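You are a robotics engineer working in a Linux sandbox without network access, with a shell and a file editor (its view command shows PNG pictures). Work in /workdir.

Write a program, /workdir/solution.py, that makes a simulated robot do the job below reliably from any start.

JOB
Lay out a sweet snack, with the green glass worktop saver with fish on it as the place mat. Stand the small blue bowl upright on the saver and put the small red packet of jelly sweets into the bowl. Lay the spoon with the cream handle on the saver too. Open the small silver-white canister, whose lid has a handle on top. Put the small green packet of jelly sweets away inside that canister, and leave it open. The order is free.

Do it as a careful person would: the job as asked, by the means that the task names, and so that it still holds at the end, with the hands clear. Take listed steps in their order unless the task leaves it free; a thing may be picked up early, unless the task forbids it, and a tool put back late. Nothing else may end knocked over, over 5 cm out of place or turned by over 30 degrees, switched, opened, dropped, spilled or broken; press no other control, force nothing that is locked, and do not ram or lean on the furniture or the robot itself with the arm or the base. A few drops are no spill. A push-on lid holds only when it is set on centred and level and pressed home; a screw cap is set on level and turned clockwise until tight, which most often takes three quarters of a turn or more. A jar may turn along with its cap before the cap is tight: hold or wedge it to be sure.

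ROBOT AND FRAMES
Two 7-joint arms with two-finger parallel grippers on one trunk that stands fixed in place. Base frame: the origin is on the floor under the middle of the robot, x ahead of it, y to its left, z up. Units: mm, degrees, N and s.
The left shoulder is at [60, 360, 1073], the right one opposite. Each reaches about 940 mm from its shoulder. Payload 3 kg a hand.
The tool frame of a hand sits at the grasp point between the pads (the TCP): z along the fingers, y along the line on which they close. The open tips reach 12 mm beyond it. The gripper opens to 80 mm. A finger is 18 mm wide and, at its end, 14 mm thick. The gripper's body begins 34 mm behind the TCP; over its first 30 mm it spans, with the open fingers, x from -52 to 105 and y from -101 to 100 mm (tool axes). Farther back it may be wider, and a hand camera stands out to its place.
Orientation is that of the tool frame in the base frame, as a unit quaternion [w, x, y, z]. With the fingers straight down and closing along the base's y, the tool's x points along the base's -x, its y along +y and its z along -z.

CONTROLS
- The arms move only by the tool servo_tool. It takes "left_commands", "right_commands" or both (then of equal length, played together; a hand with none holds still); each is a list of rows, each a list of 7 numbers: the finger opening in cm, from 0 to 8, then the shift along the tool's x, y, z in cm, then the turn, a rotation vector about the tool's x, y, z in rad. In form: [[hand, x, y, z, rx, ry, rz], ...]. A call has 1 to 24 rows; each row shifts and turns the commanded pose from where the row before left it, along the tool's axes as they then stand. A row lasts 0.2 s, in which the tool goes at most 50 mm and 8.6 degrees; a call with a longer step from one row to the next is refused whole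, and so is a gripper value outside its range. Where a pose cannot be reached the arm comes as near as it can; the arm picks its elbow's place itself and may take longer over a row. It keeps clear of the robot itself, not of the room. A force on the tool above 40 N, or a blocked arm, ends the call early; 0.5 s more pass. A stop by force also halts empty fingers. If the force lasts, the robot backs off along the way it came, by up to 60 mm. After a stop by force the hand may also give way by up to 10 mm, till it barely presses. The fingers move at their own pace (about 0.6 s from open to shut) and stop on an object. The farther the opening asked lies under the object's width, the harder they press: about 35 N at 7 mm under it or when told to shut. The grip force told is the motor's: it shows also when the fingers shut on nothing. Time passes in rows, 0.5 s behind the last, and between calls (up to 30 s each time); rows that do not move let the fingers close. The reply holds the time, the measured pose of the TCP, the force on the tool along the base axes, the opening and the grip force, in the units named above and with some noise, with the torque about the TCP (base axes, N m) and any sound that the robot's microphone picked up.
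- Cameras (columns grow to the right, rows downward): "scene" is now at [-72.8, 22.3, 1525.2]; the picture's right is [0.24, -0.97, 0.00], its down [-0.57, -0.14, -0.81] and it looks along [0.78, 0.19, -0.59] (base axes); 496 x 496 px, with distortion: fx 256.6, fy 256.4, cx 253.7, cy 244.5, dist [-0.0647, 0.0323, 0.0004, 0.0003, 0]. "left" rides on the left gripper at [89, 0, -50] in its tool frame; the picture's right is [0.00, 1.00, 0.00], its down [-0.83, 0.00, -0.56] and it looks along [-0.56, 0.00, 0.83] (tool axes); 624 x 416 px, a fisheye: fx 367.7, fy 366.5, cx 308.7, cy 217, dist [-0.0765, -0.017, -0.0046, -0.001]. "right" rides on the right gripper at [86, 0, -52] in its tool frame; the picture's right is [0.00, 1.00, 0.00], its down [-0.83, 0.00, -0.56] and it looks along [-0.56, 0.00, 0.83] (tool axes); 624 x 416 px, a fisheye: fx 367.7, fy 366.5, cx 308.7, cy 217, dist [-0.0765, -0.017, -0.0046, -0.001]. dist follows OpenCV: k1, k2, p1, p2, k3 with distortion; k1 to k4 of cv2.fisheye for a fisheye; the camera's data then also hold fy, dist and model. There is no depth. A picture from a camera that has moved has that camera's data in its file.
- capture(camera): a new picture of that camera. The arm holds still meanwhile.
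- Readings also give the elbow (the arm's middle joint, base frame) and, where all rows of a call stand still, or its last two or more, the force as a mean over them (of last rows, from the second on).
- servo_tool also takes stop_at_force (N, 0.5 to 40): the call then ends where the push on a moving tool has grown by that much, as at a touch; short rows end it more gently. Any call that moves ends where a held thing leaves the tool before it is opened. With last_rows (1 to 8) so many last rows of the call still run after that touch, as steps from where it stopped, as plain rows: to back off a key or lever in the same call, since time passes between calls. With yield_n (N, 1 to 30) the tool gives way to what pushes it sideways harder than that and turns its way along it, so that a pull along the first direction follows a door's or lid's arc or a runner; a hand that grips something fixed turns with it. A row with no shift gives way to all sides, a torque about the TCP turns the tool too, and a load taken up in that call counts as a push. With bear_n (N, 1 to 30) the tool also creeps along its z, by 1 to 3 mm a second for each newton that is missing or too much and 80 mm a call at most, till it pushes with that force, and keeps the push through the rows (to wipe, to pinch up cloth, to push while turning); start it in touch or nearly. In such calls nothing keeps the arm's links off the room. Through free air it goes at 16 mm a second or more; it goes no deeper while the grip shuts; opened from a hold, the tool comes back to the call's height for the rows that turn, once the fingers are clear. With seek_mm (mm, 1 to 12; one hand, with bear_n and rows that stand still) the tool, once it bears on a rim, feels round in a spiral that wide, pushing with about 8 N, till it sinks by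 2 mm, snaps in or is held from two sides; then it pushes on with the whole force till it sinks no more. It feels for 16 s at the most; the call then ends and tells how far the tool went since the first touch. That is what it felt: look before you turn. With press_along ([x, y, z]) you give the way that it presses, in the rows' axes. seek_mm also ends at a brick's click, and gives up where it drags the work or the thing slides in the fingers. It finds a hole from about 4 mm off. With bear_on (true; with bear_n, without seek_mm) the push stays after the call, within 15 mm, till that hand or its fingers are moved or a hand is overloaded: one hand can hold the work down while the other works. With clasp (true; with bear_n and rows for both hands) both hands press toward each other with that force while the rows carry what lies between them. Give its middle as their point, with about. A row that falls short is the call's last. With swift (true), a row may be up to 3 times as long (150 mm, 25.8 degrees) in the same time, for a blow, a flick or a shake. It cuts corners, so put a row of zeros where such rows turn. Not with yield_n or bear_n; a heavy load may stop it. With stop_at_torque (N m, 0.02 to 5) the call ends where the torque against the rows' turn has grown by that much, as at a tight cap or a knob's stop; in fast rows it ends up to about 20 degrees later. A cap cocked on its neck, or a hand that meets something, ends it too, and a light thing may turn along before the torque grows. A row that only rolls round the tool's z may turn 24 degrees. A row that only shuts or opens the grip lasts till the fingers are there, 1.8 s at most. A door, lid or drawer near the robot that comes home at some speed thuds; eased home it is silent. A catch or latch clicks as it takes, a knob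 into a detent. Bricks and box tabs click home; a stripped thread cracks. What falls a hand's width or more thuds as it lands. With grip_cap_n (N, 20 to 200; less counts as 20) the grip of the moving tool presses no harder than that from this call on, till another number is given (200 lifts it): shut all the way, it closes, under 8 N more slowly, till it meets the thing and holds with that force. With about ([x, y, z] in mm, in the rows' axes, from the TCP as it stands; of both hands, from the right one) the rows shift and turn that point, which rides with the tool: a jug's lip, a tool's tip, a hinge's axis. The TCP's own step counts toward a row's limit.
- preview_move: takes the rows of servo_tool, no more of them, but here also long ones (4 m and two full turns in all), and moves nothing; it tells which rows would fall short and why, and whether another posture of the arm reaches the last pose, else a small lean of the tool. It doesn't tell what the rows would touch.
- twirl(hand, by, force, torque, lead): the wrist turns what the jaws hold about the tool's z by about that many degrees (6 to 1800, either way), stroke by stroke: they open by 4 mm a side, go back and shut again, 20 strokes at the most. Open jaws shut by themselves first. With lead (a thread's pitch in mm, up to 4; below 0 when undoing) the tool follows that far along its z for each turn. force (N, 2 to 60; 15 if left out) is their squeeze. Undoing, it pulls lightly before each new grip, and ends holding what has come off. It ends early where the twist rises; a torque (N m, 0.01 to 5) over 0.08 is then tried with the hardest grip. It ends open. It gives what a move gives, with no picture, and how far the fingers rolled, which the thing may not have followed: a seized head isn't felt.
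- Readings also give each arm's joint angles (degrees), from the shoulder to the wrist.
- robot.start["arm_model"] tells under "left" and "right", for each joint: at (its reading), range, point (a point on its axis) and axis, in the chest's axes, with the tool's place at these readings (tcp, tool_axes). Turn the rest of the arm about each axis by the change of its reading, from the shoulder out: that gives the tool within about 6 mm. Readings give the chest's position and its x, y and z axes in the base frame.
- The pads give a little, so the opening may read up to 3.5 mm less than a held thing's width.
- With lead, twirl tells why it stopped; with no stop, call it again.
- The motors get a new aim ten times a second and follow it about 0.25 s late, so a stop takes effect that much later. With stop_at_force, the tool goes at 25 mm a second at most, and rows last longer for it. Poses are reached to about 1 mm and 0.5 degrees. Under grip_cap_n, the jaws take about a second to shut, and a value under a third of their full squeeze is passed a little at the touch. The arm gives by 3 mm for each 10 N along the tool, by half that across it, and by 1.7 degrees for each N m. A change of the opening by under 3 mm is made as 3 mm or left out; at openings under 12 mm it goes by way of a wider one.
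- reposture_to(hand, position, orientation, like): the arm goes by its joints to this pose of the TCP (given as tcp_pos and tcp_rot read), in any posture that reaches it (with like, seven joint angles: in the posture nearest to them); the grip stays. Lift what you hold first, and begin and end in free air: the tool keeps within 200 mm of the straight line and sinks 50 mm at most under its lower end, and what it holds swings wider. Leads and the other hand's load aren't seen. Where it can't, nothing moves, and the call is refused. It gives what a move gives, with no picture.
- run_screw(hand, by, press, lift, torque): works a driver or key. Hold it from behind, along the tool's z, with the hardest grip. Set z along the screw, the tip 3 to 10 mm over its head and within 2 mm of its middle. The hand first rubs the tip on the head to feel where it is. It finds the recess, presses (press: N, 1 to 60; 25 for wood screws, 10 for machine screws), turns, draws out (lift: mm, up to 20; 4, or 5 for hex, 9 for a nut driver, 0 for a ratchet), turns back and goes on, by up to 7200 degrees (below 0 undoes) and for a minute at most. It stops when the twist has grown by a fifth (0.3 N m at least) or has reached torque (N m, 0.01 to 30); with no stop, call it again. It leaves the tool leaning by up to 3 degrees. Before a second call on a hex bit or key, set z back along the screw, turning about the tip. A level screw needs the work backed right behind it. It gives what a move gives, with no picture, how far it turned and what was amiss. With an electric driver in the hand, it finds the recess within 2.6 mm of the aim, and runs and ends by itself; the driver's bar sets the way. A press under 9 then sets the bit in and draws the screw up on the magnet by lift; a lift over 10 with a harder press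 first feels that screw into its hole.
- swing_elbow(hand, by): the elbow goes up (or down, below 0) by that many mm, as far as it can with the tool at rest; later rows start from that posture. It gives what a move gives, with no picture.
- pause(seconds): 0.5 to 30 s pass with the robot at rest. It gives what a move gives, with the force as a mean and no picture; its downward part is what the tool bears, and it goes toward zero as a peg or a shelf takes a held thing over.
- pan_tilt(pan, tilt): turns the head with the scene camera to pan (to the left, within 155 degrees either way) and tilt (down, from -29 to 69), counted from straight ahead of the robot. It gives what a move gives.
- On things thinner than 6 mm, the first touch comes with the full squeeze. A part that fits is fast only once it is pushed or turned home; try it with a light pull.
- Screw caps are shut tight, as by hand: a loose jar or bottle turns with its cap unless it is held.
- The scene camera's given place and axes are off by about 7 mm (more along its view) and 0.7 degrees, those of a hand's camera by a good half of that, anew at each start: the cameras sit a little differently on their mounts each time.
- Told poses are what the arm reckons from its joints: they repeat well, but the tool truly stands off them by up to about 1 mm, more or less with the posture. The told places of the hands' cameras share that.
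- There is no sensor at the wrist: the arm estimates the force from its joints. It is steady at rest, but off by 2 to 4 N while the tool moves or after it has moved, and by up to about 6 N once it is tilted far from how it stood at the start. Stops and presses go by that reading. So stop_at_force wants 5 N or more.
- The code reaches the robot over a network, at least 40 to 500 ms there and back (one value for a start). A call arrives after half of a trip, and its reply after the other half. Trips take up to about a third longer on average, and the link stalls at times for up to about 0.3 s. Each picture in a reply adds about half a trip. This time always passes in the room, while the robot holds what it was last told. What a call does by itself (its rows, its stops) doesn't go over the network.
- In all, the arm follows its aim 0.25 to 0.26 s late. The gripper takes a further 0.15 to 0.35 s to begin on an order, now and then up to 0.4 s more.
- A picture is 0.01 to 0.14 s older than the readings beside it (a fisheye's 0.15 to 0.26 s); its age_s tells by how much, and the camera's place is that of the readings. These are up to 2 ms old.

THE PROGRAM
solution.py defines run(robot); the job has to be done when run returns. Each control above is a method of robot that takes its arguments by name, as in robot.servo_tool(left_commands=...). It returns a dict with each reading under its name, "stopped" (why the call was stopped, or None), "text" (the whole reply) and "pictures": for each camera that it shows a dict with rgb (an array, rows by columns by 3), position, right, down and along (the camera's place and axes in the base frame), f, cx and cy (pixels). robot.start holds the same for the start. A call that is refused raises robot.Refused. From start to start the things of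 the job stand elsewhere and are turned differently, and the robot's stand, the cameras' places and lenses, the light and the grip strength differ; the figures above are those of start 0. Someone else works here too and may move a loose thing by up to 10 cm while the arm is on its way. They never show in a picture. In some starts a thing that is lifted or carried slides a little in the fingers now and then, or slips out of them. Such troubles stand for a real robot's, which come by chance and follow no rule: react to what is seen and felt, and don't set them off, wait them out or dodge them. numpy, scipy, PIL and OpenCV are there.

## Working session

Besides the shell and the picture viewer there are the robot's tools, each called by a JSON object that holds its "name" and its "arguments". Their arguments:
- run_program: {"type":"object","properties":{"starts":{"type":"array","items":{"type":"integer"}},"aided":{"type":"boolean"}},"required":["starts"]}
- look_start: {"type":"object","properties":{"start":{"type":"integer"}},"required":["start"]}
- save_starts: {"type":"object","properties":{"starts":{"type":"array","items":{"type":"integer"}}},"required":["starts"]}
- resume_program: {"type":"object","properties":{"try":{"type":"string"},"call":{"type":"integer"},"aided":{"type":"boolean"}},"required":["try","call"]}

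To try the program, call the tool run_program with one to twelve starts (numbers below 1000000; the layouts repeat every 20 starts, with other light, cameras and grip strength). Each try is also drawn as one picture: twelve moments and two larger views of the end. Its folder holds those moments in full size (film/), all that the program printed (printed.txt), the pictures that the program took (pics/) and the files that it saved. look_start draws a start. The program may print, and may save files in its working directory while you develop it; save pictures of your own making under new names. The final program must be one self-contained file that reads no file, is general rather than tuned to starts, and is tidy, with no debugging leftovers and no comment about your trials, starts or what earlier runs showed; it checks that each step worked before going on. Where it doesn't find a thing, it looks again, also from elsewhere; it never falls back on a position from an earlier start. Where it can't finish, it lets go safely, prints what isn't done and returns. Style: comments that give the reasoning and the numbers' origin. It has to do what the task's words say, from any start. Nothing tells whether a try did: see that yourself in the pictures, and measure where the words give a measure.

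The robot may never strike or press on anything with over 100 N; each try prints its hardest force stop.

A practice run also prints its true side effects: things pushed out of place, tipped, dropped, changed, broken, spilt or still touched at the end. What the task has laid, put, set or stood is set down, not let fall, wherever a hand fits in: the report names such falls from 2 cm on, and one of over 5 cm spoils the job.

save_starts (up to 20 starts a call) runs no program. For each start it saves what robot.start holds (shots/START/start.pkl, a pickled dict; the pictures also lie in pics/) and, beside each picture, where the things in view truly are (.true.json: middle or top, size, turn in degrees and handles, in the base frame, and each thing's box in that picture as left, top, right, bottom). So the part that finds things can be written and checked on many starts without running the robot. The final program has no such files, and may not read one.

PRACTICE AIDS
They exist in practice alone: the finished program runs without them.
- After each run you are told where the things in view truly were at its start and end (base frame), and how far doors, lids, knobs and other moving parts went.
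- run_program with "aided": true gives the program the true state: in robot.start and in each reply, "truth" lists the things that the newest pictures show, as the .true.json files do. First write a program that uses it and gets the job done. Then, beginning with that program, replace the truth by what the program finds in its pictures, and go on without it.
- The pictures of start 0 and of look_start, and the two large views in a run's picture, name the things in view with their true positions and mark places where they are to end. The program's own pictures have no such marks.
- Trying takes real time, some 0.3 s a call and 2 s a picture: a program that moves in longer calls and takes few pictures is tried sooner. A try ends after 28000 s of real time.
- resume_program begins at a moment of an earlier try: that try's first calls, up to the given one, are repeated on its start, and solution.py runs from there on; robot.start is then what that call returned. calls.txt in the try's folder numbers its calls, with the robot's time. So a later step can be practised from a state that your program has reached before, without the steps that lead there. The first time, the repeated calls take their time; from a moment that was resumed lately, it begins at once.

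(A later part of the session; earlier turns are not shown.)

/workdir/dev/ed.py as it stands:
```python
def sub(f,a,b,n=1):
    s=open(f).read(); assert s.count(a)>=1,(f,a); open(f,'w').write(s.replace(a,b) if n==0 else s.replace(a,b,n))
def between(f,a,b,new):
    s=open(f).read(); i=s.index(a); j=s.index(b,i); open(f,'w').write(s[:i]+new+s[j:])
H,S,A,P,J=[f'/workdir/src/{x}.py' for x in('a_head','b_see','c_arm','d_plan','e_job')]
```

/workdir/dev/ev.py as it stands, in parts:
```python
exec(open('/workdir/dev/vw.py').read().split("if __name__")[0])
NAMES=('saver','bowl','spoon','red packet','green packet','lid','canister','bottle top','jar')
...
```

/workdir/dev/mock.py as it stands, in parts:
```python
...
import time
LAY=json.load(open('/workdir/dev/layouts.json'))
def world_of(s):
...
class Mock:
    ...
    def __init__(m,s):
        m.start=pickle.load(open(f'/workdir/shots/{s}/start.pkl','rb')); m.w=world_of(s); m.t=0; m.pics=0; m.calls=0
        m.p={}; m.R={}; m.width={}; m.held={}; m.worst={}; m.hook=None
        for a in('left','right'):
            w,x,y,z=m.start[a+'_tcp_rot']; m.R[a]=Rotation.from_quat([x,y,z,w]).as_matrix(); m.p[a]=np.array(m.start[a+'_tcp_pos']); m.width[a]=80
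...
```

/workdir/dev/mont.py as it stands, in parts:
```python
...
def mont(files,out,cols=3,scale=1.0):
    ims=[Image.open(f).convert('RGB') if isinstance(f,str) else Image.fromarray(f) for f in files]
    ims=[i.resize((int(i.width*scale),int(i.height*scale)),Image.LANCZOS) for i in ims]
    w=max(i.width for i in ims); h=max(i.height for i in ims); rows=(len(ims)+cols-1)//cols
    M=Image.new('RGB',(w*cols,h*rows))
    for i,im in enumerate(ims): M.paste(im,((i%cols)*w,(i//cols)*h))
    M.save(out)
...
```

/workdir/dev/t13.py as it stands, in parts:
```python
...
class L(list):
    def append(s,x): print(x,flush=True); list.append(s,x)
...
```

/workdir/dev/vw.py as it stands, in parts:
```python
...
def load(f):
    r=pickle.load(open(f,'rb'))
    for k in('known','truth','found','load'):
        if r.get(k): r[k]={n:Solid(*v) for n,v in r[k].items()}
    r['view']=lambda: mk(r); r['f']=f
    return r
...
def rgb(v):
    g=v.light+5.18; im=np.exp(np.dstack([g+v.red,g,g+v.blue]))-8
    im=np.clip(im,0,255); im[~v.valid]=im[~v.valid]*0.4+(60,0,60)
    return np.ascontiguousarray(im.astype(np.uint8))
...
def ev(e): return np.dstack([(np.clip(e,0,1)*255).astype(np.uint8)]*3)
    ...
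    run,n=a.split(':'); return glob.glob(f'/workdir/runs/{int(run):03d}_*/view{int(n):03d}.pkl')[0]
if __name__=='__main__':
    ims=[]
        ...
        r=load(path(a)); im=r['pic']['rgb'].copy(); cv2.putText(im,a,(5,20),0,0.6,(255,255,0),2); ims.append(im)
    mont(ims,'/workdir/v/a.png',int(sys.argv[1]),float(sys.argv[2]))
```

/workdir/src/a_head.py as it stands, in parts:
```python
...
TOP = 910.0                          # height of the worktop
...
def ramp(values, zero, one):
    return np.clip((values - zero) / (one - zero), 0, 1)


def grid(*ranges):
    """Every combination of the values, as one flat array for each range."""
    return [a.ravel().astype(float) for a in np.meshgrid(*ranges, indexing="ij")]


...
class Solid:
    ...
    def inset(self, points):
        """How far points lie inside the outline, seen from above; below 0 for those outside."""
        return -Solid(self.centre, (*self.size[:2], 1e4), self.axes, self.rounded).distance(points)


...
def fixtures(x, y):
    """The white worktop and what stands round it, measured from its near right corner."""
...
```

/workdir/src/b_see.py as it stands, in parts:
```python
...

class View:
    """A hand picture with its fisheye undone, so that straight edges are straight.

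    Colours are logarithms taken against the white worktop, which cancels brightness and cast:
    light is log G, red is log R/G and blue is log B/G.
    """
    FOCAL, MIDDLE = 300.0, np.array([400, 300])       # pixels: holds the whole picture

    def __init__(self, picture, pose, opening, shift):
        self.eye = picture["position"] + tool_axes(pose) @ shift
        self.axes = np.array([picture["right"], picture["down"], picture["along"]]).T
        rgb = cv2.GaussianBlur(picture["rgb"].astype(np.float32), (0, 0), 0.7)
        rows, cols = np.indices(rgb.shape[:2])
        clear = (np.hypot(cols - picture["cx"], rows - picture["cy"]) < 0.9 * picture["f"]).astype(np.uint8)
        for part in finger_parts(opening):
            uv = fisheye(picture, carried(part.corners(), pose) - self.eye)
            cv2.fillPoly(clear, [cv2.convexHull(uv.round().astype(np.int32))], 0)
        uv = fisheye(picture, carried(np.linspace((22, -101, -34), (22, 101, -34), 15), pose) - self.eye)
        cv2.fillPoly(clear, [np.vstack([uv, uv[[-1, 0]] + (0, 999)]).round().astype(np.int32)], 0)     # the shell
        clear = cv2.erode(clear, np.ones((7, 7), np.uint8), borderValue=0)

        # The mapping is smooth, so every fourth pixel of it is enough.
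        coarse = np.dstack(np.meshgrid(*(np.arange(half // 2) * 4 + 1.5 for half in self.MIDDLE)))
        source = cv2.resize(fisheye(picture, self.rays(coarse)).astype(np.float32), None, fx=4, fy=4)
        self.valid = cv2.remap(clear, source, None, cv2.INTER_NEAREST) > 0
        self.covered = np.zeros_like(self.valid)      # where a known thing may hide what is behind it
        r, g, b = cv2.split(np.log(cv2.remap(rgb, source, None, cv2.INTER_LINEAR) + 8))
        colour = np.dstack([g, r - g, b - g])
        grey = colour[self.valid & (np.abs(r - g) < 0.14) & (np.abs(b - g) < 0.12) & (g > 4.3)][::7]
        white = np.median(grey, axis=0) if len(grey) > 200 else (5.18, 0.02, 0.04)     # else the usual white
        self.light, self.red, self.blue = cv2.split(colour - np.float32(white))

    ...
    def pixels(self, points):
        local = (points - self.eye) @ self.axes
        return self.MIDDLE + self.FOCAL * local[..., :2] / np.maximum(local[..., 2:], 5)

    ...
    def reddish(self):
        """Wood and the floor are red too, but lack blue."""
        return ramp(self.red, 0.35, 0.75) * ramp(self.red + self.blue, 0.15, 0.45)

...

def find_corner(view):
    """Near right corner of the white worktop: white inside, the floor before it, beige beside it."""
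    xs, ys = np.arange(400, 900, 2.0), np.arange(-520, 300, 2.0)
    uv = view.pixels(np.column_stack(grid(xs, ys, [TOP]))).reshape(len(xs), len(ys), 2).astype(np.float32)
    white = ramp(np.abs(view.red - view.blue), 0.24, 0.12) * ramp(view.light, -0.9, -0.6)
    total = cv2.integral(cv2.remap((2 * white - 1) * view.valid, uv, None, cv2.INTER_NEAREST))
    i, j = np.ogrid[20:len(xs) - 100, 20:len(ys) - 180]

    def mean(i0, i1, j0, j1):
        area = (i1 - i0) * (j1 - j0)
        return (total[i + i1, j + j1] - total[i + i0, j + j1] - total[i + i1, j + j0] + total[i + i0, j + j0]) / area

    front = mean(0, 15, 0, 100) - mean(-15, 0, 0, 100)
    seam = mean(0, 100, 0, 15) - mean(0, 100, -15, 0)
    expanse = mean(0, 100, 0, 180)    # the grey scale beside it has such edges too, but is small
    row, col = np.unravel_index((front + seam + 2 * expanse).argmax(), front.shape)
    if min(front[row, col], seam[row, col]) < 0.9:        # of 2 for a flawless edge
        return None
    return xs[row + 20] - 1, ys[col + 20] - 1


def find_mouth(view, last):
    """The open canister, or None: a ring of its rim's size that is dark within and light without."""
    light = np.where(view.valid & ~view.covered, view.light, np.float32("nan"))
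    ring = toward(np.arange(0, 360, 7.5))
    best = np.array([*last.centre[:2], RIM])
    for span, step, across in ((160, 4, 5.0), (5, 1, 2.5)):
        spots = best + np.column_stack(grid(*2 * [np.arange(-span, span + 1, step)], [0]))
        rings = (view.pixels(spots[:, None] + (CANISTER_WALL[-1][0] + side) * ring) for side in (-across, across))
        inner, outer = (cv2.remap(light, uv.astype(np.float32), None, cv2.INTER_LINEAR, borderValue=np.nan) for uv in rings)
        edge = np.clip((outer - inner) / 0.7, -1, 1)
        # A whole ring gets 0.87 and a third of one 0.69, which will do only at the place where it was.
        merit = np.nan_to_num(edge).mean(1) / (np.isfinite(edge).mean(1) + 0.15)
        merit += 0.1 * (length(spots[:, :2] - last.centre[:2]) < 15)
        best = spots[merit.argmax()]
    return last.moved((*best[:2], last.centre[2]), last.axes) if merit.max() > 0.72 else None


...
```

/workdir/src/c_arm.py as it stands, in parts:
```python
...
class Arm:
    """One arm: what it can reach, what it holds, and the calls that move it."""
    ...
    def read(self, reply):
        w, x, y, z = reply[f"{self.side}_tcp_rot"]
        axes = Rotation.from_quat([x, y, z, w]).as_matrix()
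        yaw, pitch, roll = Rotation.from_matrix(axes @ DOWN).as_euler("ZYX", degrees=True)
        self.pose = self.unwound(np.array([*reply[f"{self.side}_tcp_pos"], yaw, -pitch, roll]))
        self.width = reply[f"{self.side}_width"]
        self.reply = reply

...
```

```bash
cd /workdir; for d in runs/010_* runs/011_*; do echo $d $(grep -m1 "corner" $d/printed.txt | cut -c1-110); done; cat > /tmp/c.py <<'EOF'
exec(open('/workdir/dev/vw.py').read().split("if __name__")[0])
src=open('/workdir/src/b_see.py').read()
i=src.index('def find_corner'); j=src.index('def find_mouth')
exec(src[i:j].replace('def find_corner','def fc').replace("    if min(front","    return xs[row+20]-1,ys[col+20]-1,front[row,col],seam[row,col],expanse[row,col]\n    if min(front"))
for f in sorted(glob.glob('runs/01[01]_*/view004.pkl')):
    r=load(f); print(f,r['corner'],np.array(fc(r['view']())))
EOF
python3 /tmp/c.py
```

```text
runs/010_start11 LOOK #4 r [ 630 -91 1280 1 43 0] cpu 2.0: corner [ 541. -225.] vs [533.0, -222.0] | saver 0,-3 -1d |
runs/010_start15 LOOK #4 r [ 630 -91 1281 1 42 0] cpu 1.2: corner [ 541. -221.] vs [533.0, -222.0] | bowl -0,-5 | spo
runs/010_start17 LOOK #7 l [ 661 281 1278 8 42 0] cpu 0.8: corner [ 537. -271.] vs [533.0, -272.0] | saver -1,1 -0d |
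runs/010_start3 LOOK #4 r [ 631 -91 1281 1 42 0] cpu 1.7: corner [ 539. -267.] vs [533, -272] | saver -0,8 -1d | bow
runs/010_start6 LOOK #4 r [ 629 -91 1280 1 42 0] cpu 1.8: corner [ 541. -269.] vs [533.0, -272.0] | saver -2,4 -0d |
runs/010_start8
runs/011_start21 LOOK #4 r [ 630 -90 1281 1 42 0] cpu 1.6: corner [ 541. -319.] vs [533.0, -322.0] | saver 4,2 -0d |
runs/011_start22 LOOK #4 r [ 630 -90 1280 1 42 0] cpu 1.3: corner [ 541. -321.] vs [533.0, -322.0] | saver -2,-3 -0d
runs/011_start24 LOOK #4 r [ 630 -90 1280 0 42 0] cpu 0.9: corner [ 539. -319.] vs [533.0, -322.0] | saver -2,1 -0d |
runs/011_start25 LOOK #16 r [ 581 -230 1280 -5 42 0] cpu 0.8: corner [ 539. -325.] vs [533, -322] | saver 1,0 -2d | bow
runs/011_start27 LOOK #4 r [ 630 -90 1280 1 42 0] cpu 1.6: corner [ 541. -275.] vs [533.0, -272.0] | saver 1,-7 -1d |
runs/011_start28 LOOK #7 l [ 659 280 1281 8 42 0] cpu 1.4: corner [ 595. -225.] vs [583.0, -222.0] | saver 4,3 0d | b
runs/011_start29 LOOK #9 l [ 628 -89 1281 -7 42 0] cpu 1.3: corner [ 539. -317.] vs [533, -322] | saver 6,7 -8d | bowl
runs/011_start30 LOOK #4 r [ 630 -90 1282 1 42 0] cpu 2.1: corner [ 541. -319.] vs [533.0, -322.0] | saver 1,-2 -1d |
runs/011_start32 LOOK #4 r [ 630 -91 1280 0 42 0] cpu 1.2: corner [ 541. -219.] vs [533.0, -222.0] | saver -0,5 -1d |
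runs/011_start33 LOOK #4 r [ 630 -91 1280 0 42 0] cpu 1.2: corner [ 545. -265.] vs [533.0, -272.0] | saver 6,8 -0d |
runs/011_start34 LOOK #4 r [ 629 -89 1280 1 42 0] cpu 1.2: corner [ 541. -225.] vs [533.0, -222.0] | saver 1,-7 -0d |
runs/011_start36 LOOK #16 r [ 580 -230 1280 -5 42 0] cpu 0.8: corner [ 593. -319.] vs [583.0, -322.0] | spoon 3,3 -1d |
runs/010_start11/view004.pkl [533.0, -222.0] [ 541.   -225.      1.97    1.81    0.68]
runs/010_start15/view004.pkl [533.0, -222.0] [ 541.   -221.      1.92    1.84    0.95]
runs/010_start17/view004.pkl [533.0, -272.0] [ 541.   -251.      1.83    0.79    0.88]
runs/010_start3/view004.pkl [533, -272] [ 539.   -267.      1.8     1.32    0.88]
runs/010_start6/view004.pkl [533.0, -272.0] [ 541.   -269.      1.87    1.67    0.71]
runs/011_start21/view004.pkl [533.0, -322.0] [ 541.   -319.      1.53    1.58    0.76]
runs/011_start22/view004.pkl [533.0, -322.0] [ 541.   -321.      1.37    1.33    0.94]
runs/011_start24/view004.pkl [533.0, -322.0] [ 539.   -319.      1.28    1.35    0.73]
runs/011_start25/view004.pkl [533, -322] [ 537.   -323.      1.32    0.8     0.81]
runs/011_start27/view004.pkl [533.0, -272.0] [ 541.   -275.      1.37    1.16    0.69]
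runs/011_start28/view004.pkl [583.0, -222.0] [ 589.  -221.     1.8    0.7    0.5]
runs/011_start29/view004.pkl [533, -322] [ 541.   -313.      1.34    0.79    0.83]
runs/011_start30/view004.pkl [533.0, -322.0] [ 541.   -319.      1.55    1.34    0.7 ]
runs/011_start32/view004.pkl [533.0, -222.0] [ 541.   -219.      1.89    0.99    0.65]
runs/011_start33/view004.pkl [533.0, -272.0] [ 545.   -265.      1.77    1.28    0.86]
runs/011_start34/view004.pkl [533.0, -222.0] [ 541.   -225.      1.83    1.51    0.77]
runs/011_start36/view004.pkl [583.0, -322.0] [ 591.   -251.      1.86    0.72    0.91]
```

```bash
cd /workdir; cat > /tmp/c.py <<'EOF'
exec(open('/workdir/dev/vw.py').read().split("if __name__")[0])
ims=[]
xs, ys = np.arange(950, 400, -2.0), np.arange(600, -560, -2.0)
for f in ['010_start17','011_start25','011_start28','011_start29','011_start32','011_start36']:
    r=load(f'runs/{f}/view004.pkl'); v=r['view']()
    uv = v.pixels(np.column_stack(grid(xs, ys, [TOP]))).reshape(len(xs), len(ys), 2).astype(np.float32)
    im=cv2.remap(rgb(v),uv,None,cv2.INTER_LINEAR)
    white = ramp(np.abs(v.red - v.blue), 0.24, 0.12) * ramp(v.light, -0.9, -0.6)
    cv2.putText(im,f,(5,20),0,0.6,(255,255,0),2)
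    ims+=[im,ev(cv2.remap(white*v.valid,uv,None,cv2.INTER_LINEAR)),ev(cv2.remap((v.red-v.blue)*1.5+0.2,uv,None,cv2.INTER_LINEAR))]
mont(ims,'/workdir/v/a.png',3,1)
EOF
python3 /tmp/c.py
```

```text
(no output)
```

View /workdir/v/a.png

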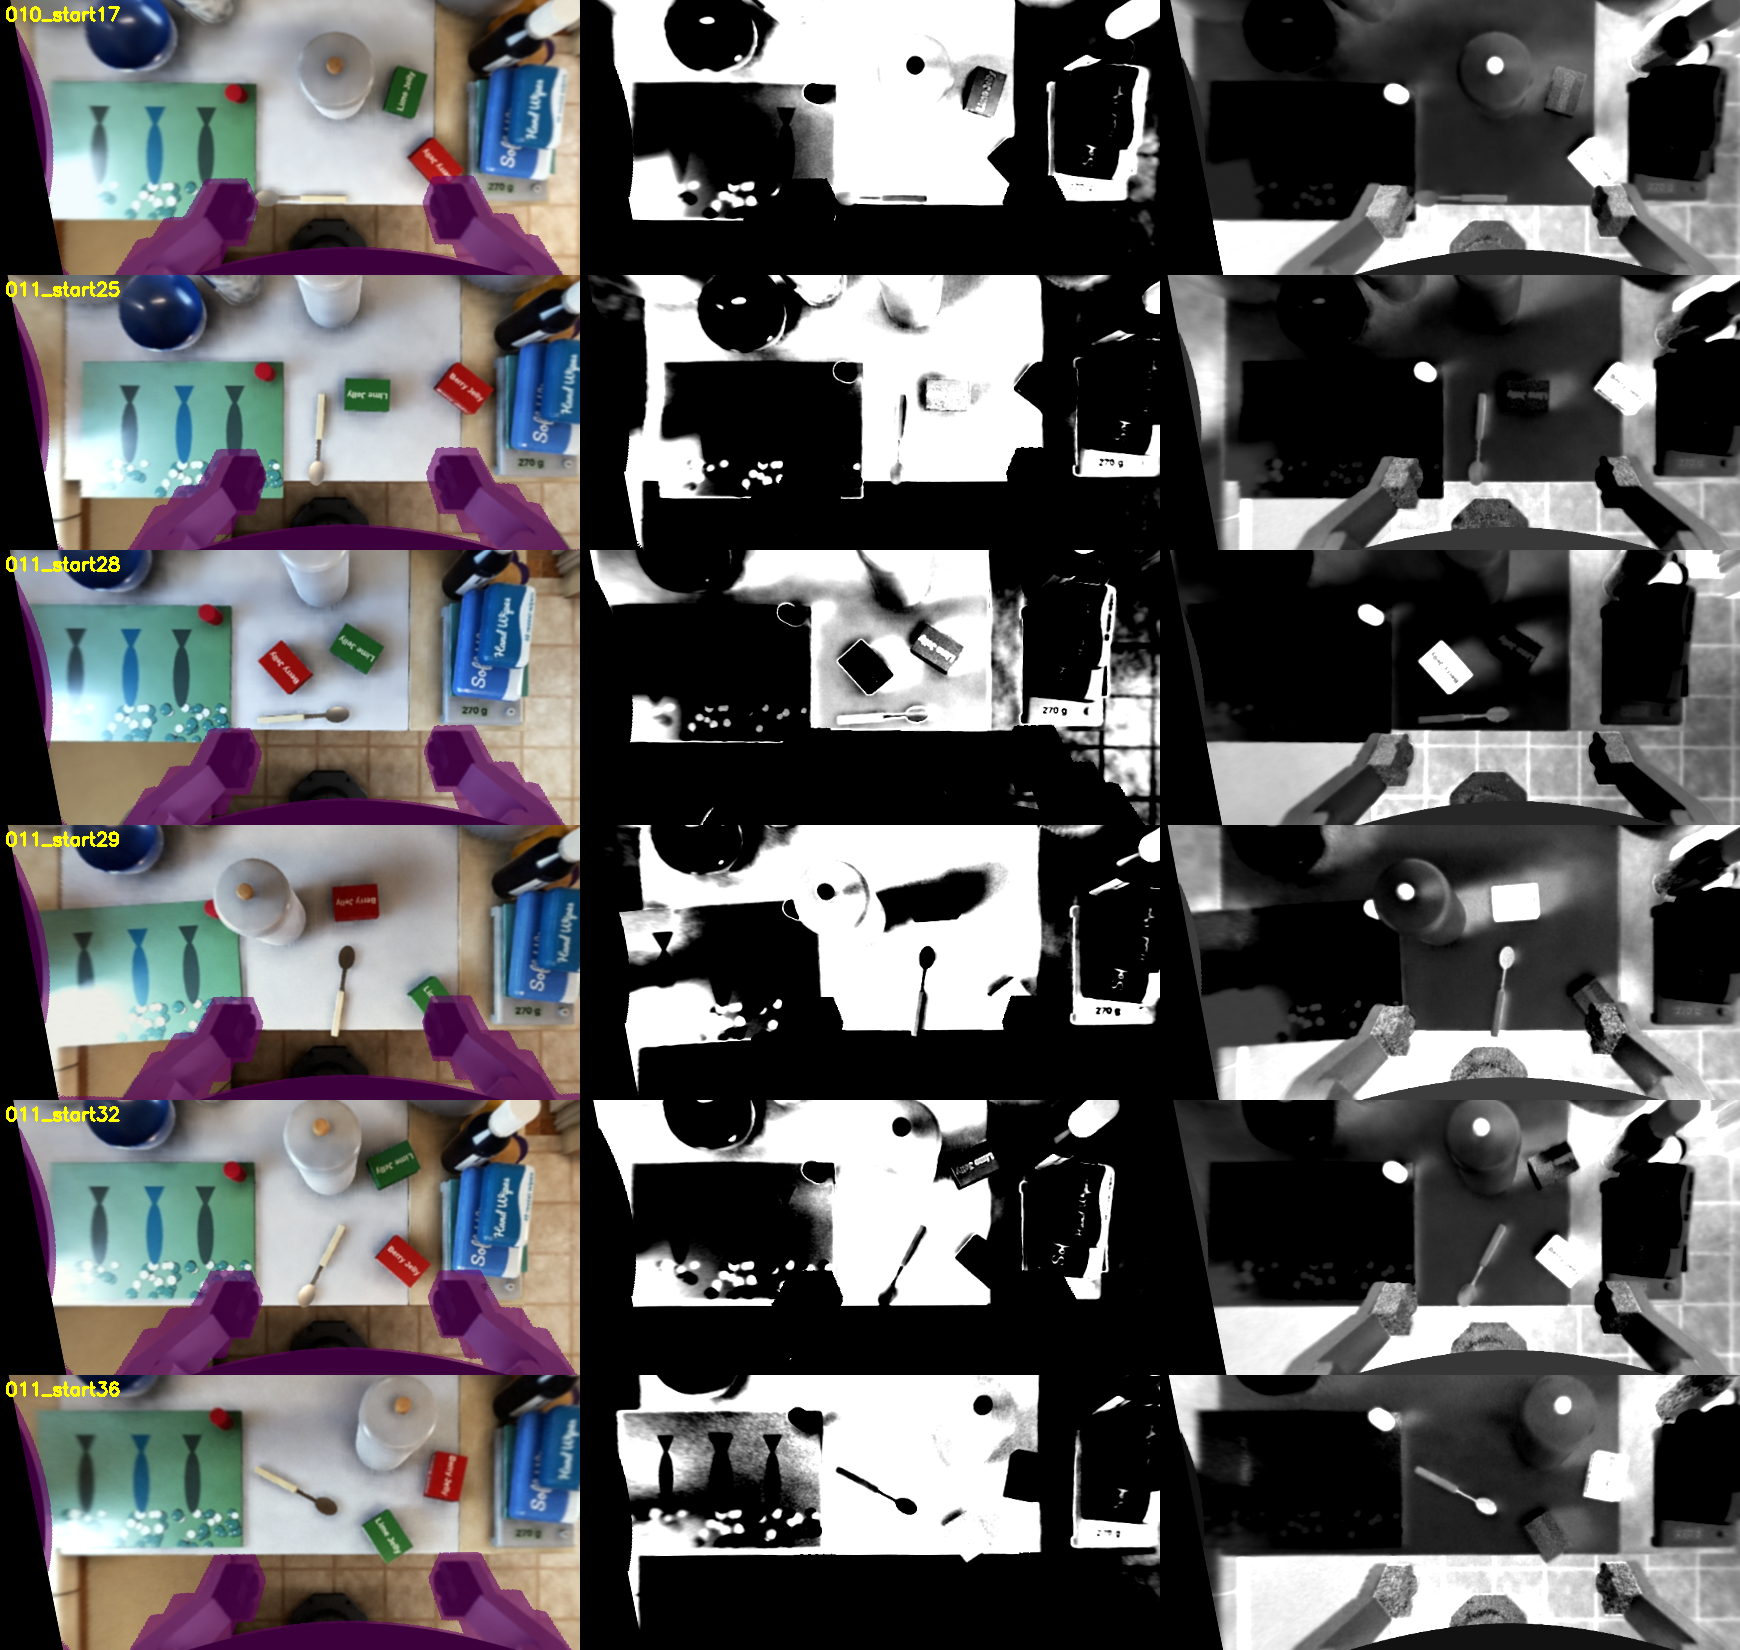

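```bash
cd /workdir; cat > /tmp/c.py <<'EOF'
exec(open('/workdir/dev/vw.py').read().split("if __name__")[0])
def fc(view):
    xs, ys = np.arange(400, 900, 2.0), np.arange(-520, 300, 2.0)
    uv = view.pixels(np.column_stack(grid(xs, ys, [TOP]))).reshape(len(xs), len(ys), 2).astype(np.float32)
    plain = view.valid & (view.red > -0.25) & (view.reddish() < 0.3)
    warmth = cv2.remap(np.where(plain, view.red - view.blue, np.float32("nan")), uv, None, cv2.INTER_LINEAR, borderValue=np.nan)
    out=[]
    for ticks, rows in ((xs, warmth), (ys, warmth.T)):
        near, far = (np.roll(rows, k, 0) - np.roll(rows, -k, 0) for k in (2, 10))
        edge = ramp(near, 0, 0.2) * ramp(far, 0.05, 0.15) * ramp(np.abs(np.roll(rows, -10, 0)), 0.35, 0.25)
        L = 2*np.nansum(edge, 1)[10:-10]; t=ticks[10:-10]; b=L.argmax()
        out+=[t[b],L[b],L[abs(t-t[b])>20].max()]
    return out
rows=[]
for f in sorted(glob.glob('runs/01[01]_*/view*.pkl')+glob.glob('runs/009_*/view*.pkl')):
    r=load(f)
    if r['pose'][2]<1270 or not r.get('corner') or r['held']: continue
    o=fc(r['view']()); o[0]-=r['corner'][0]; o[3]-=r['corner'][1]
    rows.append((f,r['pose'][:2].round(),np.array(o).round()))
for f,p,o in rows:
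    if int(f[-7:-4])<=4 or abs(o[0]-5)>8 or abs(o[3])>10 or o[1]<200 or o[2]>0.6*o[1] or (o[5]>0.6*o[4]): print(f[5:],p,o)
print(len(rows))
EOF
time python3 /tmp/c.py
```

```text
009_start14/view004.pkl [630. -91.] [  7. 323.  33.   4. 363. 128.]
009_start14/view022.pkl [641. 404.] [ 11. 257.  44. 122.  36.   9.]
009_start14/view047.pkl [ 700. -104.] [ 11. 155.  70.   2. 320. 137.]
009_start14/view055.pkl [ 700. -134.] [ 13. 151.  70.   2. 240. 198.]
009_start14/view090.pkl [624. 248.] [ 11. 178.  31.   0. 346.  32.]
009_start14/view124.pkl [701.   4.] [ 13. 162.  54.   0. 334.  87.]
009_start3/view004.pkl [630. -90.] [  9. 345.  35.   6. 280.  51.]
009_start3/view013.pkl [701.  60.] [ 11. 191.  51.   2. 287.  25.]
009_start3/view044.pkl [640. 407.] [ 11. 272.   5. 350.   4.   3.]
009_start3/view059.pkl [644. 414.] [ 13. 140.   6. 504.  15.   3.]
009_start3/view112.pkl [639. 386.] [ 11. 145.   9. 488.  18.   3.]
009_start3/view114.pkl [698. -79.] [ 11. 171.  33.   4. 251.  55.]
009_start7/view004.pkl [631. -90.] [  7. 333.  48.   6. 149.  64.]
009_start7/view086.pkl [ 699. -182.] [  9. 105.  65.   6. 236. 164.]
009_start7/view139.pkl [600. -44.] [ -3. 281. 169.   6. 269.  36.]
010_start11/view004.pkl [630. -91.] [  7. 319.  37.  -2. 255. 133.]
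010_start11/view007.pkl [660. 280.] [  5. 167.  18.  -2. 197.  12.]
010_start11/view011.pkl [660. 281.] [  7. 168.  17.  -4. 194.  12.]
010_start11/view013.pkl [702.  59.] [ 17. 149.  69.  -2. 152.  43.]
010_start11/view019.pkl [690. 430.] [331.  25.   8. 482.   4.   2.]
010_start11/view024.pkl [ 702. -140.] [ 11. 168.  39.  -2. 250. 190.]
010_start11/view040.pkl [641. 398.] [ 13. 237.  22. 168.   5.   3.]
010_start11/view119.pkl [701.  40.] [ 15. 186.  68.   0. 312.  50.]
010_start11/view134.pkl [700.  36.] [ 13. 190.  68.  -2. 333.  43.]
010_start11/view136.pkl [700.  38.] [ 13. 185.  66.  -2. 327.  48.]
010_start11/view138.pkl [640. 397.] [ 13. 250.  22.  50.  22.  17.]
010_start15/view004.pkl [630. -91.] [  9. 346.  42.   0. 232. 130.]
010_start15/view032.pkl [600. 515.] [ 11. 256.   6. 178.   4.   2.]
010_start15/view097.pkl [ 700. -193.] [  9. 266.  28.   2. 237. 178.]
010_start15/view152.pkl [599. 513.] [ 11. 260.   7. 466.   2.   1.]
010_start17/view004.pkl [630. -90.] [ 11. 352.  51.   2. 202.  39.]
010_start17/view007.pkl [661. 281.] [  5. 100.  43.   0. 105.  28.]
010_start17/view011.pkl [660. 281.] [  5.  99.  43.   2. 107.  48.]
010_start17/view013.pkl [699.  60.] [ 11. 192.  47.   0. 175.  35.]
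010_start17/view019.pkl [690. 431.] [173.  10.   3. 178.   4.   3.]
010_start17/view052.pkl [613. 344.] [  3. 328.  14.  72.  17.  16.]
010_start17/view084.pkl [616. 348.] [  7. 200.  69. 466.  15.  14.]
010_start17/view133.pkl [700. -79.] [ 13. 197. 103.   4. 234.  93.]
010_start17/view151.pkl [700. -78.] [ 15. 160.  51.   4. 282.  70.]
010_start3/view004.pkl [631. -91.] [  7. 331.  34.   6. 277.  51.]
010_start3/view007.pkl [661. 281.] [  9. 199.  23.   4. 229.  16.]
010_start3/view057.pkl [641. 406.] [ 11. 280.   6. 348.   5.   3.]
010_start3/view067.pkl [698.  80.] [ 17. 167.  18.   4. 286.  24.]
010_start3/view082.pkl [645. 410.] [ 13. 122.   6. 506.  14.   3.]
010_start3/view115.pkl [701. -99.] [  9. 149.  39.   6. 215.  58.]
010_start3/view130.pkl [700. -97.] [  9. 139.  33.   6. 215.  59.]
010_start3/view132.pkl [700. -96.] [ 11. 135.  34.   6. 212.  60.]
010_start3/view135.pkl [645. 412.] [  9. 123.  29. 340.  28.  12.]
010_start6/view004.pkl [629. -91.] [  9. 346.  43.   4. 308.  55.]
010_start6/view007.pkl [660. 280.] [  3. 139.  41.  -2. 276.  31.]
010_start6/view038.pkl [640. 443.] [ 13.  44.  39. 162.  27.  13.]
010_start6/view134.pkl [675.  18.] [  7. 190.  66.   4. 342.  72.]
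011_start21/view004.pkl [630. -90.] [  5. 385.  60.   4. 251.  23.]
011_start21/view007.pkl [660. 280.] [ 11. 202.   8. 448.  14.  12.]
011_start21/view023.pkl [647. 373.] [ 15. 228.   7. 180.   6.   3.]
011_start21/view038.pkl [626. 215.] [ 17. 313.  35.  -2. 223.  11.]
011_start21/view054.pkl [632. 218.] [ 17. 201.  37.  -2. 223.  20.]
011_start21/view098.pkl [700. -90.] [ 15. 137.  23.   4. 280.  27.]
011_start21/view131.pkl [700. -90.] [ 15. 138.  25.   2. 339.  28.]
011_start21/view133.pkl [700. -90.] [ 17. 142.  32.   2. 338.  31.]
011_start21/view136.pkl [648. 374.] [ 11.  88.   8. 534.  15.  13.]
011_start22/view004.pkl [630. -90.] [  9. 324.  29.   0. 222.  25.]
011_start22/view007.pkl [660. 280.] [  7. 232.  18. 268.  23.  18.]
011_start22/view038.pkl [667. 358.] [ 11. 228.  26. 236.  23.  22.]
011_start22/view072.pkl [671. 362.] [ 11. 121.  22. 232.  25.  24.]
011_start22/view102.pkl [701.  -1.] [ 17. 130.  26.   2. 327.  78.]
011_start22/view119.pkl [700.  -4.] [ 15. 240.  26.   8. 352.  58.]
011_start22/view121.pkl [700.  -3.] [ 15. 206.  28.   8. 353.  59.]
011_start24/view004.pkl [630. -90.] [  9. 324.  62.   4. 302.  38.]
011_start24/view023.pkl [641. 366.] [ 11. 240.  21. 206.   3.   3.]
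011_start24/view085.pkl [ 701. -172.] [ 13. 132.  50.   4. 244.  96.]
011_start24/view101.pkl [ 700. -172.] [ 11. 143.  44.   6. 244.  71.]
011_start24/view103.pkl [ 700. -169.] [ 11. 142.  47.   4. 242.  67.]
011_start25/view004.pkl [630. -90.] [  9. 288.  19.  -2. 184.  73.]
011_start25/view007.pkl [660. 280.] [ 13. 198.  26. 282.  35.  12.]
011_start25/view011.pkl [660. 280.] [ 13. 189.  20. 286.  38.  28.]
011_start25/view013.pkl [702.  61.] [ 15. 174.  19.  -4. 234.  68.]
011_start25/view056.pkl [617. 294.] [  9. 336.  40. 354.  21.   3.]
011_start25/view089.pkl [622. 297.] [ 15. 278.  61. 446.  13.   6.]
011_start25/view122.pkl [700. -65.] [  9. 190.  24.   0. 285.  27.]
011_start25/view137.pkl [700. -67.] [  9. 166.  24.  -2. 301.  29.]
011_start25/view139.pkl [700. -66.] [  9. 162.  24.   0. 299.  29.]
011_start27/view004.pkl [630. -90.] [ 11. 331.  39.  -4. 149.  62.]
011_start27/view007.pkl [661. 280.] [  3. 160.  73.   6. 127.  28.]
011_start27/view033.pkl [641. 352.] [ 11. 297.  17.  70.   3.   3.]
011_start27/view088.pkl [627. 190.] [ 15. 197.  60.   6. 180.  24.]
011_start27/view137.pkl [ 702. -186.] [ 11. 124.  46.  -4. 230.  81.]
011_start27/view162.pkl [ 700. -187.] [ 11. 133.  45.  -4. 229.  62.]
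011_start27/view164.pkl [ 701. -188.] [ 11. 126.  44.  -4. 228.  63.]
011_start27/view167.pkl [640. 340.] [ 11. 216.  24.  60.  21.  16.]
011_start28/view004.pkl [630. -90.] [  7. 331.  41.   2. 301. 108.]
011_start28/view007.pkl [659. 280.] [  9. 163.  37.   2. 204.  19.]
011_start28/view025.pkl [654. 438.] [ 15. 274.  17. 230.   4.   3.]
011_start28/view055.pkl [636. 284.] [ 15. 226.  43.   4. 228.  14.]
011_start28/view108.pkl [661. 441.] [ 13. 121.  32. 114.  20.   5.]
011_start29/view004.pkl [630. -90.] [ 11. 355.  86.   4. 250.  70.]
011_start29/view007.pkl [660. 280.] [  3.  99.  40. 236.  68.  17.]
011_start29/view027.pkl [657. 280.] [  1. 332.  41.  14.  36.  34.]
011_start29/view119.pkl [619. 425.] [  5. 216.  11. 256.  17.   5.]
011_start30/view004.pkl [630. -90.] [ 11. 361.  36.   2. 301.  61.]
011_start30/view007.pkl [660. 279.] [ 13. 148.  32.  14.  91.  38.]
011_start30/view033.pkl [618. 296.] [ 13. 354.  22. 194.   9.   9.]
011_start30/view095.pkl [618. 303.] [ 13. 250.  23. 460.  14.  13.]
011_start30/view136.pkl [701. -40.] [ 15. 147.  32.   2. 306.  53.]
011_start30/view152.pkl [700. -41.] [ 15. 197.  37.   6. 334.  41.]
011_start30/view154.pkl [700. -42.] [ 17. 166.  43.   4. 341.  39.]
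011_start32/view004.pkl [630. -91.] [  7. 312.  31.   4. 167. 111.]
011_start32/view007.pkl [660. 280.] [ 11. 176.  21.   0. 124.  44.]
011_start32/view056.pkl [641. 307.] [  5. 194.  26.  -4. 164.  20.]
011_start32/view105.pkl [700. -57.] [ 11. 105.  42.   4. 220.  94.]
011_start32/view121.pkl [701. -59.] [ 13.  97.  30.   4. 215. 100.]
011_start32/view123.pkl [700. -59.] [ 13. 102.  42.   4. 216.  98.]
011_start33/view004.pkl [630. -91.] [ 13. 276.  33.   6. 256.  31.]
011_start33/view007.pkl [659. 280.] [  3. 159.  16.   6. 199.  15.]
011_start33/view037.pkl [640. 407.] [  9. 239.  17. 350.   5.   4.]
011_start33/view067.pkl [640. 427.] [  9.  76.  13. 528.   9.   3.]
011_start33/view101.pkl [700.  -2.] [ 11. 159.  33.   6. 286.  44.]
011_start33/view116.pkl [700.  -1.] [ 19. 145.  33.   6. 306.  42.]
011_start33/view118.pkl [700.  -2.] [ 19. 130.  35.   8. 306.  38.]
011_start34/view004.pkl [629. -89.] [ 11. 338.  41.   2. 352. 111.]
011_start34/view007.pkl [661. 281.] [  3. 157.  39.   4. 350.  32.]
011_start34/view038.pkl [662. 361.] [ 11. 150.  46.   4. 230.  30.]
011_start34/view048.pkl [ 700. -111.] [ 11. 233.  66.   2. 298. 221.]
011_start34/view056.pkl [ 699. -138.] [ 13. 240.  65.  -2. 230. 165.]
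011_start34/view088.pkl [666. 363.] [  9. 100.  43.   8. 196.  30.]
011_start36/view004.pkl [630. -90.] [ 11. 284.  57.   4. 198.  35.]
011_start36/view007.pkl [660. 281.] [ -1. 144.  34.  36.  23.  20.]
011_start36/view011.pkl [662. 279.] [  1. 130.  34.  36.  24.  20.]
011_start36/view034.pkl [694. 216.] [  7. 187.  43.   4.  84.  31.]
011_start36/view049.pkl [668. 352.] [  9. 259.  17. 144.   2.   2.]
011_start36/view082.pkl [672. 352.] [  3. 104.  10. 520.   9.   1.]
011_start36/view136.pkl [672. 352.] [  7. 158.  24. 320.  24.  14.]
269
real	0m17.758s
user	0m32.230s
sys	0m2.268s
```

```bash
cd /workdir; cat > /tmp/e.py <<'EOF'
exec(open('/workdir/dev/ed.py').read())
between(S,"def find_corner(view):","def find_mouth",'''def find_corner(view):
    """Near right corner of the white worktop, or None.

    Its front edge and its seam with the beige top are the longest lines along which a wide
    expanse of white gives way to a warmer colour.  Either may be partly hidden.
    """
    xs, ys = np.arange(380, 900, 2.0), np.arange(-520, 300, 2.0)
    uv = view.pixels(np.column_stack(grid(xs, ys, [TOP]))).reshape(len(xs), len(ys), 2).astype(np.float32)
    plain = view.valid & (view.red > -0.25) & (view.reddish() < 0.3)
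    warmth = np.where(plain, view.red - view.blue, np.float32("nan"))
    warmth = cv2.remap(warmth, uv, None, cv2.INTER_LINEAR, borderValue=np.nan)
    corner = []
    for ticks, rows in ((xs, warmth), (ys, warmth.T)):
        at = {mm: rows[30 + mm // 2:len(rows) - 31 + mm // 2] for mm in (-20, -4, 4, 20, 60)}      # so far inside
        edge = (ramp(at[-4] - at[4], 0, 0.3) * ramp(at[-20] - at[20], 0.05, 0.15)
                * ramp(np.maximum(abs(at[20]), abs(at[60])), 0.35, 0.25))
        lengths = 2 * np.nansum(edge, 1)
        if lengths.max() < 90:        # mm; other edges of the kind come to half of that
            return None
        corner.append(ticks[30 + lengths.argmax()])
    return corner


''')
EOF
python3 /tmp/e.py; cat > /tmp/c.py <<'EOF'
exec(open('/workdir/dev/vw.py').read().split("if __name__")[0])
src=open('/workdir/src/b_see.py').read()
i=src.index('def find_corner'); j=src.index('def find_mouth')
exec(src[i:j].replace('def find_corner','def fc').replace("        if lengths.max()","        b=lengths.argmax(); corner+=[ticks[30+b],lengths[b],lengths[abs(np.arange(len(lengths))-b)>10].max()]; continue\n        if lengths.max()"))
rows=[]
for f in sorted(glob.glob('runs/01[01]_*/view*.pkl')+glob.glob('runs/009_*/view*.pkl')):
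    r=load(f)
    if r['pose'][2]<1270 or not r.get('corner') or r['held']: continue
    o=fc(r['view']()); o[0]-=r['corner'][0]; o[3]-=r['corner'][1]
    rows.append((f,r['pose'][:2].round(),np.array(o).round()))
for f,p,o in rows:
    if int(f[-7:-4])<=4 or (abs(o[0]-8)>10 and o[1]>60) or (abs(o[3])>10 and o[4]>60) or o[2]>70 or o[5]>70: print(f[5:],p,o)
print(len(rows))
LAY=json.load(open('/workdir/dev/layouts.json'))
class R: Refused=KeyError
for s in range(40):
    R.start=pickle.load(open(f'/workdir/shots/{s}/start.pkl','rb')); out=[]
    for side in('left','right'):
        a=Arm(R,side); o=fc(View(R.start['pictures'][side],a.pose,a.width,a.camera_shift)); c=LAY[str(s%20)]['corner']; o[0]-=c[0]; o[3]-=c[1]; out.append(np.array(o).round())
    print(s,*out)
EOF
time python3 /tmp/c.py
```

```text
009_start14/view004.pkl [630. -91.] [  5. 314.  22.   2. 306.  42.]
009_start3/view004.pkl [630. -90.] [  7. 295.  12.   6. 208.  19.]
009_start7/view004.pkl [631. -90.] [  3. 323.  38.   6. 107.  35.]
009_start7/view093.pkl [632. -91.] [  5. 318.  20.   2. 145.  77.]
010_start11/view004.pkl [630. -91.] [  9. 309.  17.  -2. 205.  41.]
010_start15/view004.pkl [630. -91.] [  7. 332.  14.   2. 175.  35.]
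010_start17/view004.pkl [630. -90.] [  7. 326. 101.   4. 134.  37.]
010_start17/view009.pkl [630. -90.] [  5. 337.  86.   4. 141.  36.]
010_start17/view021.pkl [571. 140.] [  5. 213.  82.   2. 114.  31.]
010_start17/view133.pkl [700. -79.] [ 13.  47.  36.   4. 211.  77.]
010_start3/view004.pkl [631. -91.] [  3. 294.  12.   6. 208.  21.]
010_start6/view004.pkl [629. -91.] [  5. 280.  34.   4. 260.  34.]
010_start6/view143.pkl [ 700. -154.] [  9. 105.  73.   4. 211.  30.]
011_start21/view004.pkl [630. -90.] [  5. 315.  42.   4. 197.  18.]
011_start22/view004.pkl [630. -90.] [  7. 315.  18.   2. 181.  16.]
011_start22/view102.pkl [701.  -1.] [ 11.  37.  23.   2. 231.  72.]
011_start24/view004.pkl [630. -90.] [  7. 316.  31.   4. 265.  36.]
011_start24/view085.pkl [ 701. -172.] [ 11.  61.  27.   4. 227.  77.]
011_start25/view004.pkl [630. -90.] [  3. 277.  15.  -2. 140.  58.]
011_start27/view004.pkl [630. -90.] [  5. 294.  23.  -2. 123.  32.]
011_start27/view042.pkl [700. 256.] [ 11. 170.  82.   6.  79.  22.]
011_start27/view057.pkl [700. 199.] [ 11. 198.  80.   4. 112.  21.]
011_start28/view004.pkl [630. -90.] [  7. 324.  36.   2. 223.  34.]
011_start29/view004.pkl [630. -90.] [  7. 298.  66.   4. 155.  54.]
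011_start30/view004.pkl [630. -90.] [  7. 335.  31.   2. 195.  47.]
011_start32/view004.pkl [630. -91.] [  3. 258.  19.   4. 113.  30.]
011_start33/view004.pkl [630. -91.] [ 13. 270.  21.   6. 228.  21.]
011_start34/view004.pkl [629. -89.] [ 11. 325.  27.  -2. 285.  42.]
011_start36/view004.pkl [630. -90.] [ 11. 261.  33.   4. 166.  30.]
269
0 [ -7. 188.  60.  -4. 150.  39.] [ -3. 186. 147.   2. 236.  66.]
1 [ -3. 388.  78.  -2. 154.  16.] [ -5. 400. 111.   4. 236.  11.]
2 [  1. 201.  42.   4.  34.  15.] [ -9. 433. 106.   2. 237.  39.]
3 [ -7. 353. 127.  -6. 165.  15.] [ -3. 345. 208.  -4. 250.  34.]
4 [ -5. 343. 149.   0. 137.  19.] [ -5. 396. 169.  -2. 311.  54.]
5 [ -3. 293.  39.   0. 113.  42.] [ -1. 397. 166.  -2. 206.  65.]
6 [  1. 231.  50.   0.  77.  25.] [-11. 265. 144.  -2. 303.  29.]
7 [ -5. 310. 146.  -4.  91.  20.] [  3. 448.  72.  -2. 190.  12.]
8 [ -5. 295.  28.   0.  69.  18.] [  3. 358. 161.  -2. 204.  63.]
9 [ -7. 285.  92.   6. 140.  38.] [ -3. 288. 165.   4. 212.  44.]
10 [ -7. 279. 158.  -4.  71.  31.] [ -1. 379. 203.   4. 227.  29.]
11 [  1. 314.  54.   0. 146.  18.] [  3. 342. 126.   2. 188.  61.]
12 [ -3. 291. 155.   4.  81.  38.] [  1. 316.  19.   2. 121.  84.]
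13 [ -1. 233.  20.  14.  79.  14.] [ -9. 233. 145.   6. 233.  34.]
14 [ -3. 186.  24.   0.  50.  16.] [ -3. 337. 159.  -2. 297.  51.]
15 [ -7. 294. 113.   2.  97.  13.] [  5. 400.  28.   0. 168.  45.]
16 [-13. 193. 143.  12. 121.  18.] [-19. 241. 145.   0. 173.  62.]
17 [ -5. 295.  60.   6.  53.  33.] [ -9. 206. 142.  -2. 120.  40.]
18 [ -3. 325. 117.  10. 152.  20.] [ -9. 382. 144.   2. 268.  26.]
19 [ -5. 286.  64.   2. 167.  15.] [  1. 286. 162.   4. 255.  15.]
20 [ -1. 216. 102.   2. 164.  37.] [ -1. 185. 164.  -2. 255.  61.]
21 [ -3. 230.  53.   8.  43.  13.] [ -5. 366. 173.   0. 225.  31.]
22 [ -7. 317.  54.   2. 119.  22.] [ -1. 266. 124.   0. 227.  20.]
23 [ -5. 300.  77.   0. 101.  22.] [ -9. 371. 123.   4. 219.  39.]
24 [  1. 344.  43.   2. 135.  14.] [ -1. 356. 116.   0. 329.  20.]
25 [ -7. 268. 156.   6.  83.  36.] [ -3. 278. 138.   2. 162.  48.]
26 [  3. 278. 147.  10. 238.  37.] [  3. 444. 192.   2. 304.  40.]
27 [  7. 169.  39.  -6.  45.   9.] [  3. 361. 154.   4. 258.  21.]
28 [ -5. 303.  40.   2. 112.  21.] [ -3. 268. 160.  -2. 212.  67.]
29 [-23. 277.  74.   0. 107.  36.] [ -5. 222. 142.   0. 153.  43.]
30 [ -1. 370. 110. -10. 131.  34.] [  3. 535. 129.   2. 258.  44.]
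31 [ -7. 308.  89.  -4. 156.  21.] [ -3. 299. 179.  -2. 212.  48.]
32 [ -9. 285. 206.   6.  71.  32.] [ -5. 222. 160.  -2. 105.  71.]
33 [  1. 307.  19.   0.  99.  15.] [ -7. 233. 155.   0. 239.  21.]
34 [ -3. 359. 104.   4. 170.  27.] [  1. 391. 149.   4. 313.  57.]
35 [  1. 274.  59.  -2. 110.   7.] [ -5. 312. 143.   0. 214.  47.]
36 [ -1. 250.  52. 280.  20.  20.] [-13. 305. 112.   0. 173.  76.]
37 [ -5. 288.  61.   2. 101.   9.] [ -5. 219. 142.   6. 147.  45.]
38 [ -3. 332. 125.   2. 158.  18.] [  3. 160.  41.   2. 268.  18.]
39 [ -5. 304.  81.   8. 102.  22.] [ -5. 216. 205.   2. 188.  27.]
real	0m29.351s
user	0m51.936s
sys	0m2.300s
```

```bash
cd /workdir; python3 - <<'EOF'
exec(open('/workdir/dev/ed.py').read())
sub(S,"# mm; other edges of the kind come to half of that","# mm; a packet's edge is shorter")
EOF
cat > /tmp/c.py <<'EOF'
exec(open('/workdir/dev/vw.py').read().split("if __name__")[0])
src=open('/workdir/src/b_see.py').read()
i=src.index('class View'); j=src.index('def find_corner')
exec(src[i:j].replace("        self.light, self.red, self.blue =","        self.white=np.array(white); self.colour=colour; self.ngrey=len(grey)\n        self.light, self.red, self.blue ="))
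for d in sorted(glob.glob('runs/01[01]_*')):
    out=[];W=[]
    for f in sorted(glob.glob(d+'/view*.pkl')):
        r=load(f)
        if not r.get('corner'): continue
        v=r['view'](); x,y=r['corner']; m=np.zeros(v.valid.shape,np.uint8)
        pts=np.column_stack(grid(np.arange(x+15,x+480,6),np.arange(y+15,y+790,6),[TOP]))
        ok=((pts-v.eye)@v.axes[:,2]>20)
        for n,s in {**r['known'],**(r['truth'] or {})}.items():
            if n not in fixtures(0,0): ok&=s.inset(pts)<-10
        uv=v.pixels(pts[ok]).round().astype(int); uv=uv[(uv>=0).all(1)&(uv<(800,600)).all(1)]; uv=uv[v.valid[uv[:,1],uv[:,0]]]
        if len(uv)<100: continue
        w=np.median(v.colour[uv[:,1],uv[:,0]],0); out.append((np.abs(w-v.white)[1:].sum(),f[-7:-4],r['pose'][2].round(),w-v.white)); W.append(w)
    if out: 
        out.sort(key=lambda o:-o[0]); print(d[5:],'white',np.median(W,0),'sd',np.std(W,0),'worst',*[o[1:] for o in out[:2]])
EOF
time python3 /tmp/c.py
```

```text
010_start11 white [ 5.14  0.08 -0.03] sd [0.1  0.03 0.02] worst ('043', 1040.0, array([-0.  ,  0.05, -0.02], dtype=float32)) ('127', 1149.0, array([ 0.02,  0.03, -0.04], dtype=float32))
010_start15 white [5.27 0.02 0.05] sd [0.08 0.01 0.02] worst ('109', 998.0, array([-0.03,  0.03, -0.01], dtype=float32)) ('010', 1014.0, array([-0.05,  0.02, -0.02], dtype=float32))
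010_start17 white [ 5.28  0.05 -0.01] sd [0.1  0.03 0.01] worst ('045', 988.0, array([-0.17,  0.08, -0.01], dtype=float32)) ('040', 1041.0, array([-0.03,  0.03,  0.01], dtype=float32))
010_start3 white [5.22 0.   0.06] sd [0.08 0.01 0.01] worst ('044', 1041.0, array([ 0.17, -0.01,  0.03], dtype=float32)) ('009', 1279.0, array([ 0.02, -0.02,  0.02], dtype=float32))
010_start6 white [5.13 0.05 0.04] sd [0.09 0.02 0.02] worst ('024', 1013.0, array([-0.06,  0.07, -0.04], dtype=float32)) ('071', 956.0, array([ 0.29, -0.04, -0.05], dtype=float32))
011_start21 white [5.14 0.   0.04] sd [0.09 0.01 0.01] worst ('031', 990.0, array([-0.16,  0.05, -0.02], dtype=float32)) ('124', 1150.0, array([ 0.17, -0.02,  0.02], dtype=float32))
011_start22 white [5.1  0.04 0.03] sd [0.12 0.02 0.02] worst ('025', 1041.0, array([-0.14,  0.01,  0.07], dtype=float32)) ('031', 989.0, array([-0.18,  0.04, -0.01], dtype=float32))
011_start24 white [5.01 0.05 0.03] sd [0.08 0.01 0.01] worst ('063', 997.0, array([ 0.04,  0.05, -0.04], dtype=float32)) ('031', 989.0, array([-0.07,  0.04, -0.01], dtype=float32))
011_start25 white [ 5.21 -0.02  0.06] sd [0.13 0.02 0.02] worst ('049', 988.0, array([-0.24, -0.05,  0.11], dtype=float32)) ('044', 1041.0, array([ 0.23, -0.06,  0.1 ], dtype=float32))
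011_start27 white [5.14 0.06 0.03] sd [0.09 0.03 0.02] worst ('050', 987.0, array([-0.2, -0. ,  0.1], dtype=float32)) ('114', 998.0, array([ 0.03,  0.04, -0.03], dtype=float32))
011_start28 white [5.07 0.   0.06] sd [0.1  0.02 0.02] worst ('033', 990.0, array([-0.11, -0.07,  0.1 ], dtype=float32)) ('004', 1280.0, array([-0.07, -0.05,  0.06], dtype=float32))
011_start29 white [ 5.22 -0.03  0.06] sd [0.11 0.02 0.02] worst ('035', 987.0, array([-0.05, -0.02,  0.03], dtype=float32)) ('075', 999.0, array([-0.05,  0.02,  0.02], dtype=float32))
011_start30 white [ 4.98 -0.01  0.06] sd [0.13 0.03 0.03] worst ('018', 1278.0, array([-0.03, -0.03,  0.04], dtype=float32)) ('021', 1042.0, array([-0.18,  0.01,  0.04], dtype=float32))
011_start32 white [ 5.17 -0.01  0.03] sd [0.17 0.02 0.02] worst ('025', 1041.0, array([-0.04, -0.02,  0.08], dtype=float32)) ('060', 1021.0, array([-0.05, -0.02,  0.04], dtype=float32))
011_start33 white [5.23 0.05 0.02] sd [0.13 0.02 0.02] worst ('030', 988.0, array([-0.49, -0.02,  0.08], dtype=float32)) ('045', 956.0, array([ 0.03,  0.02, -0.05], dtype=float32))
011_start34 white [ 4.78  0.11 -0.1 ] sd [0.2  0.03 0.03] worst ('031', 986.0, array([-0.  ,  0.08, -0.09], dtype=float32)) ('136', 1280.0, array([-0.04,  0.07, -0.09], dtype=float32))
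011_start36 white [4.98 0.04 0.03] sd [0.1  0.04 0.02] worst ('074', 1017.0, array([ 0.04, -0.03,  0.07], dtype=float32)) ('042', 990.0, array([-0.12,  0.06, -0.03], dtype=float32))
real	0m22.536s
user	0m24.361s
sys	0m1.110s
```

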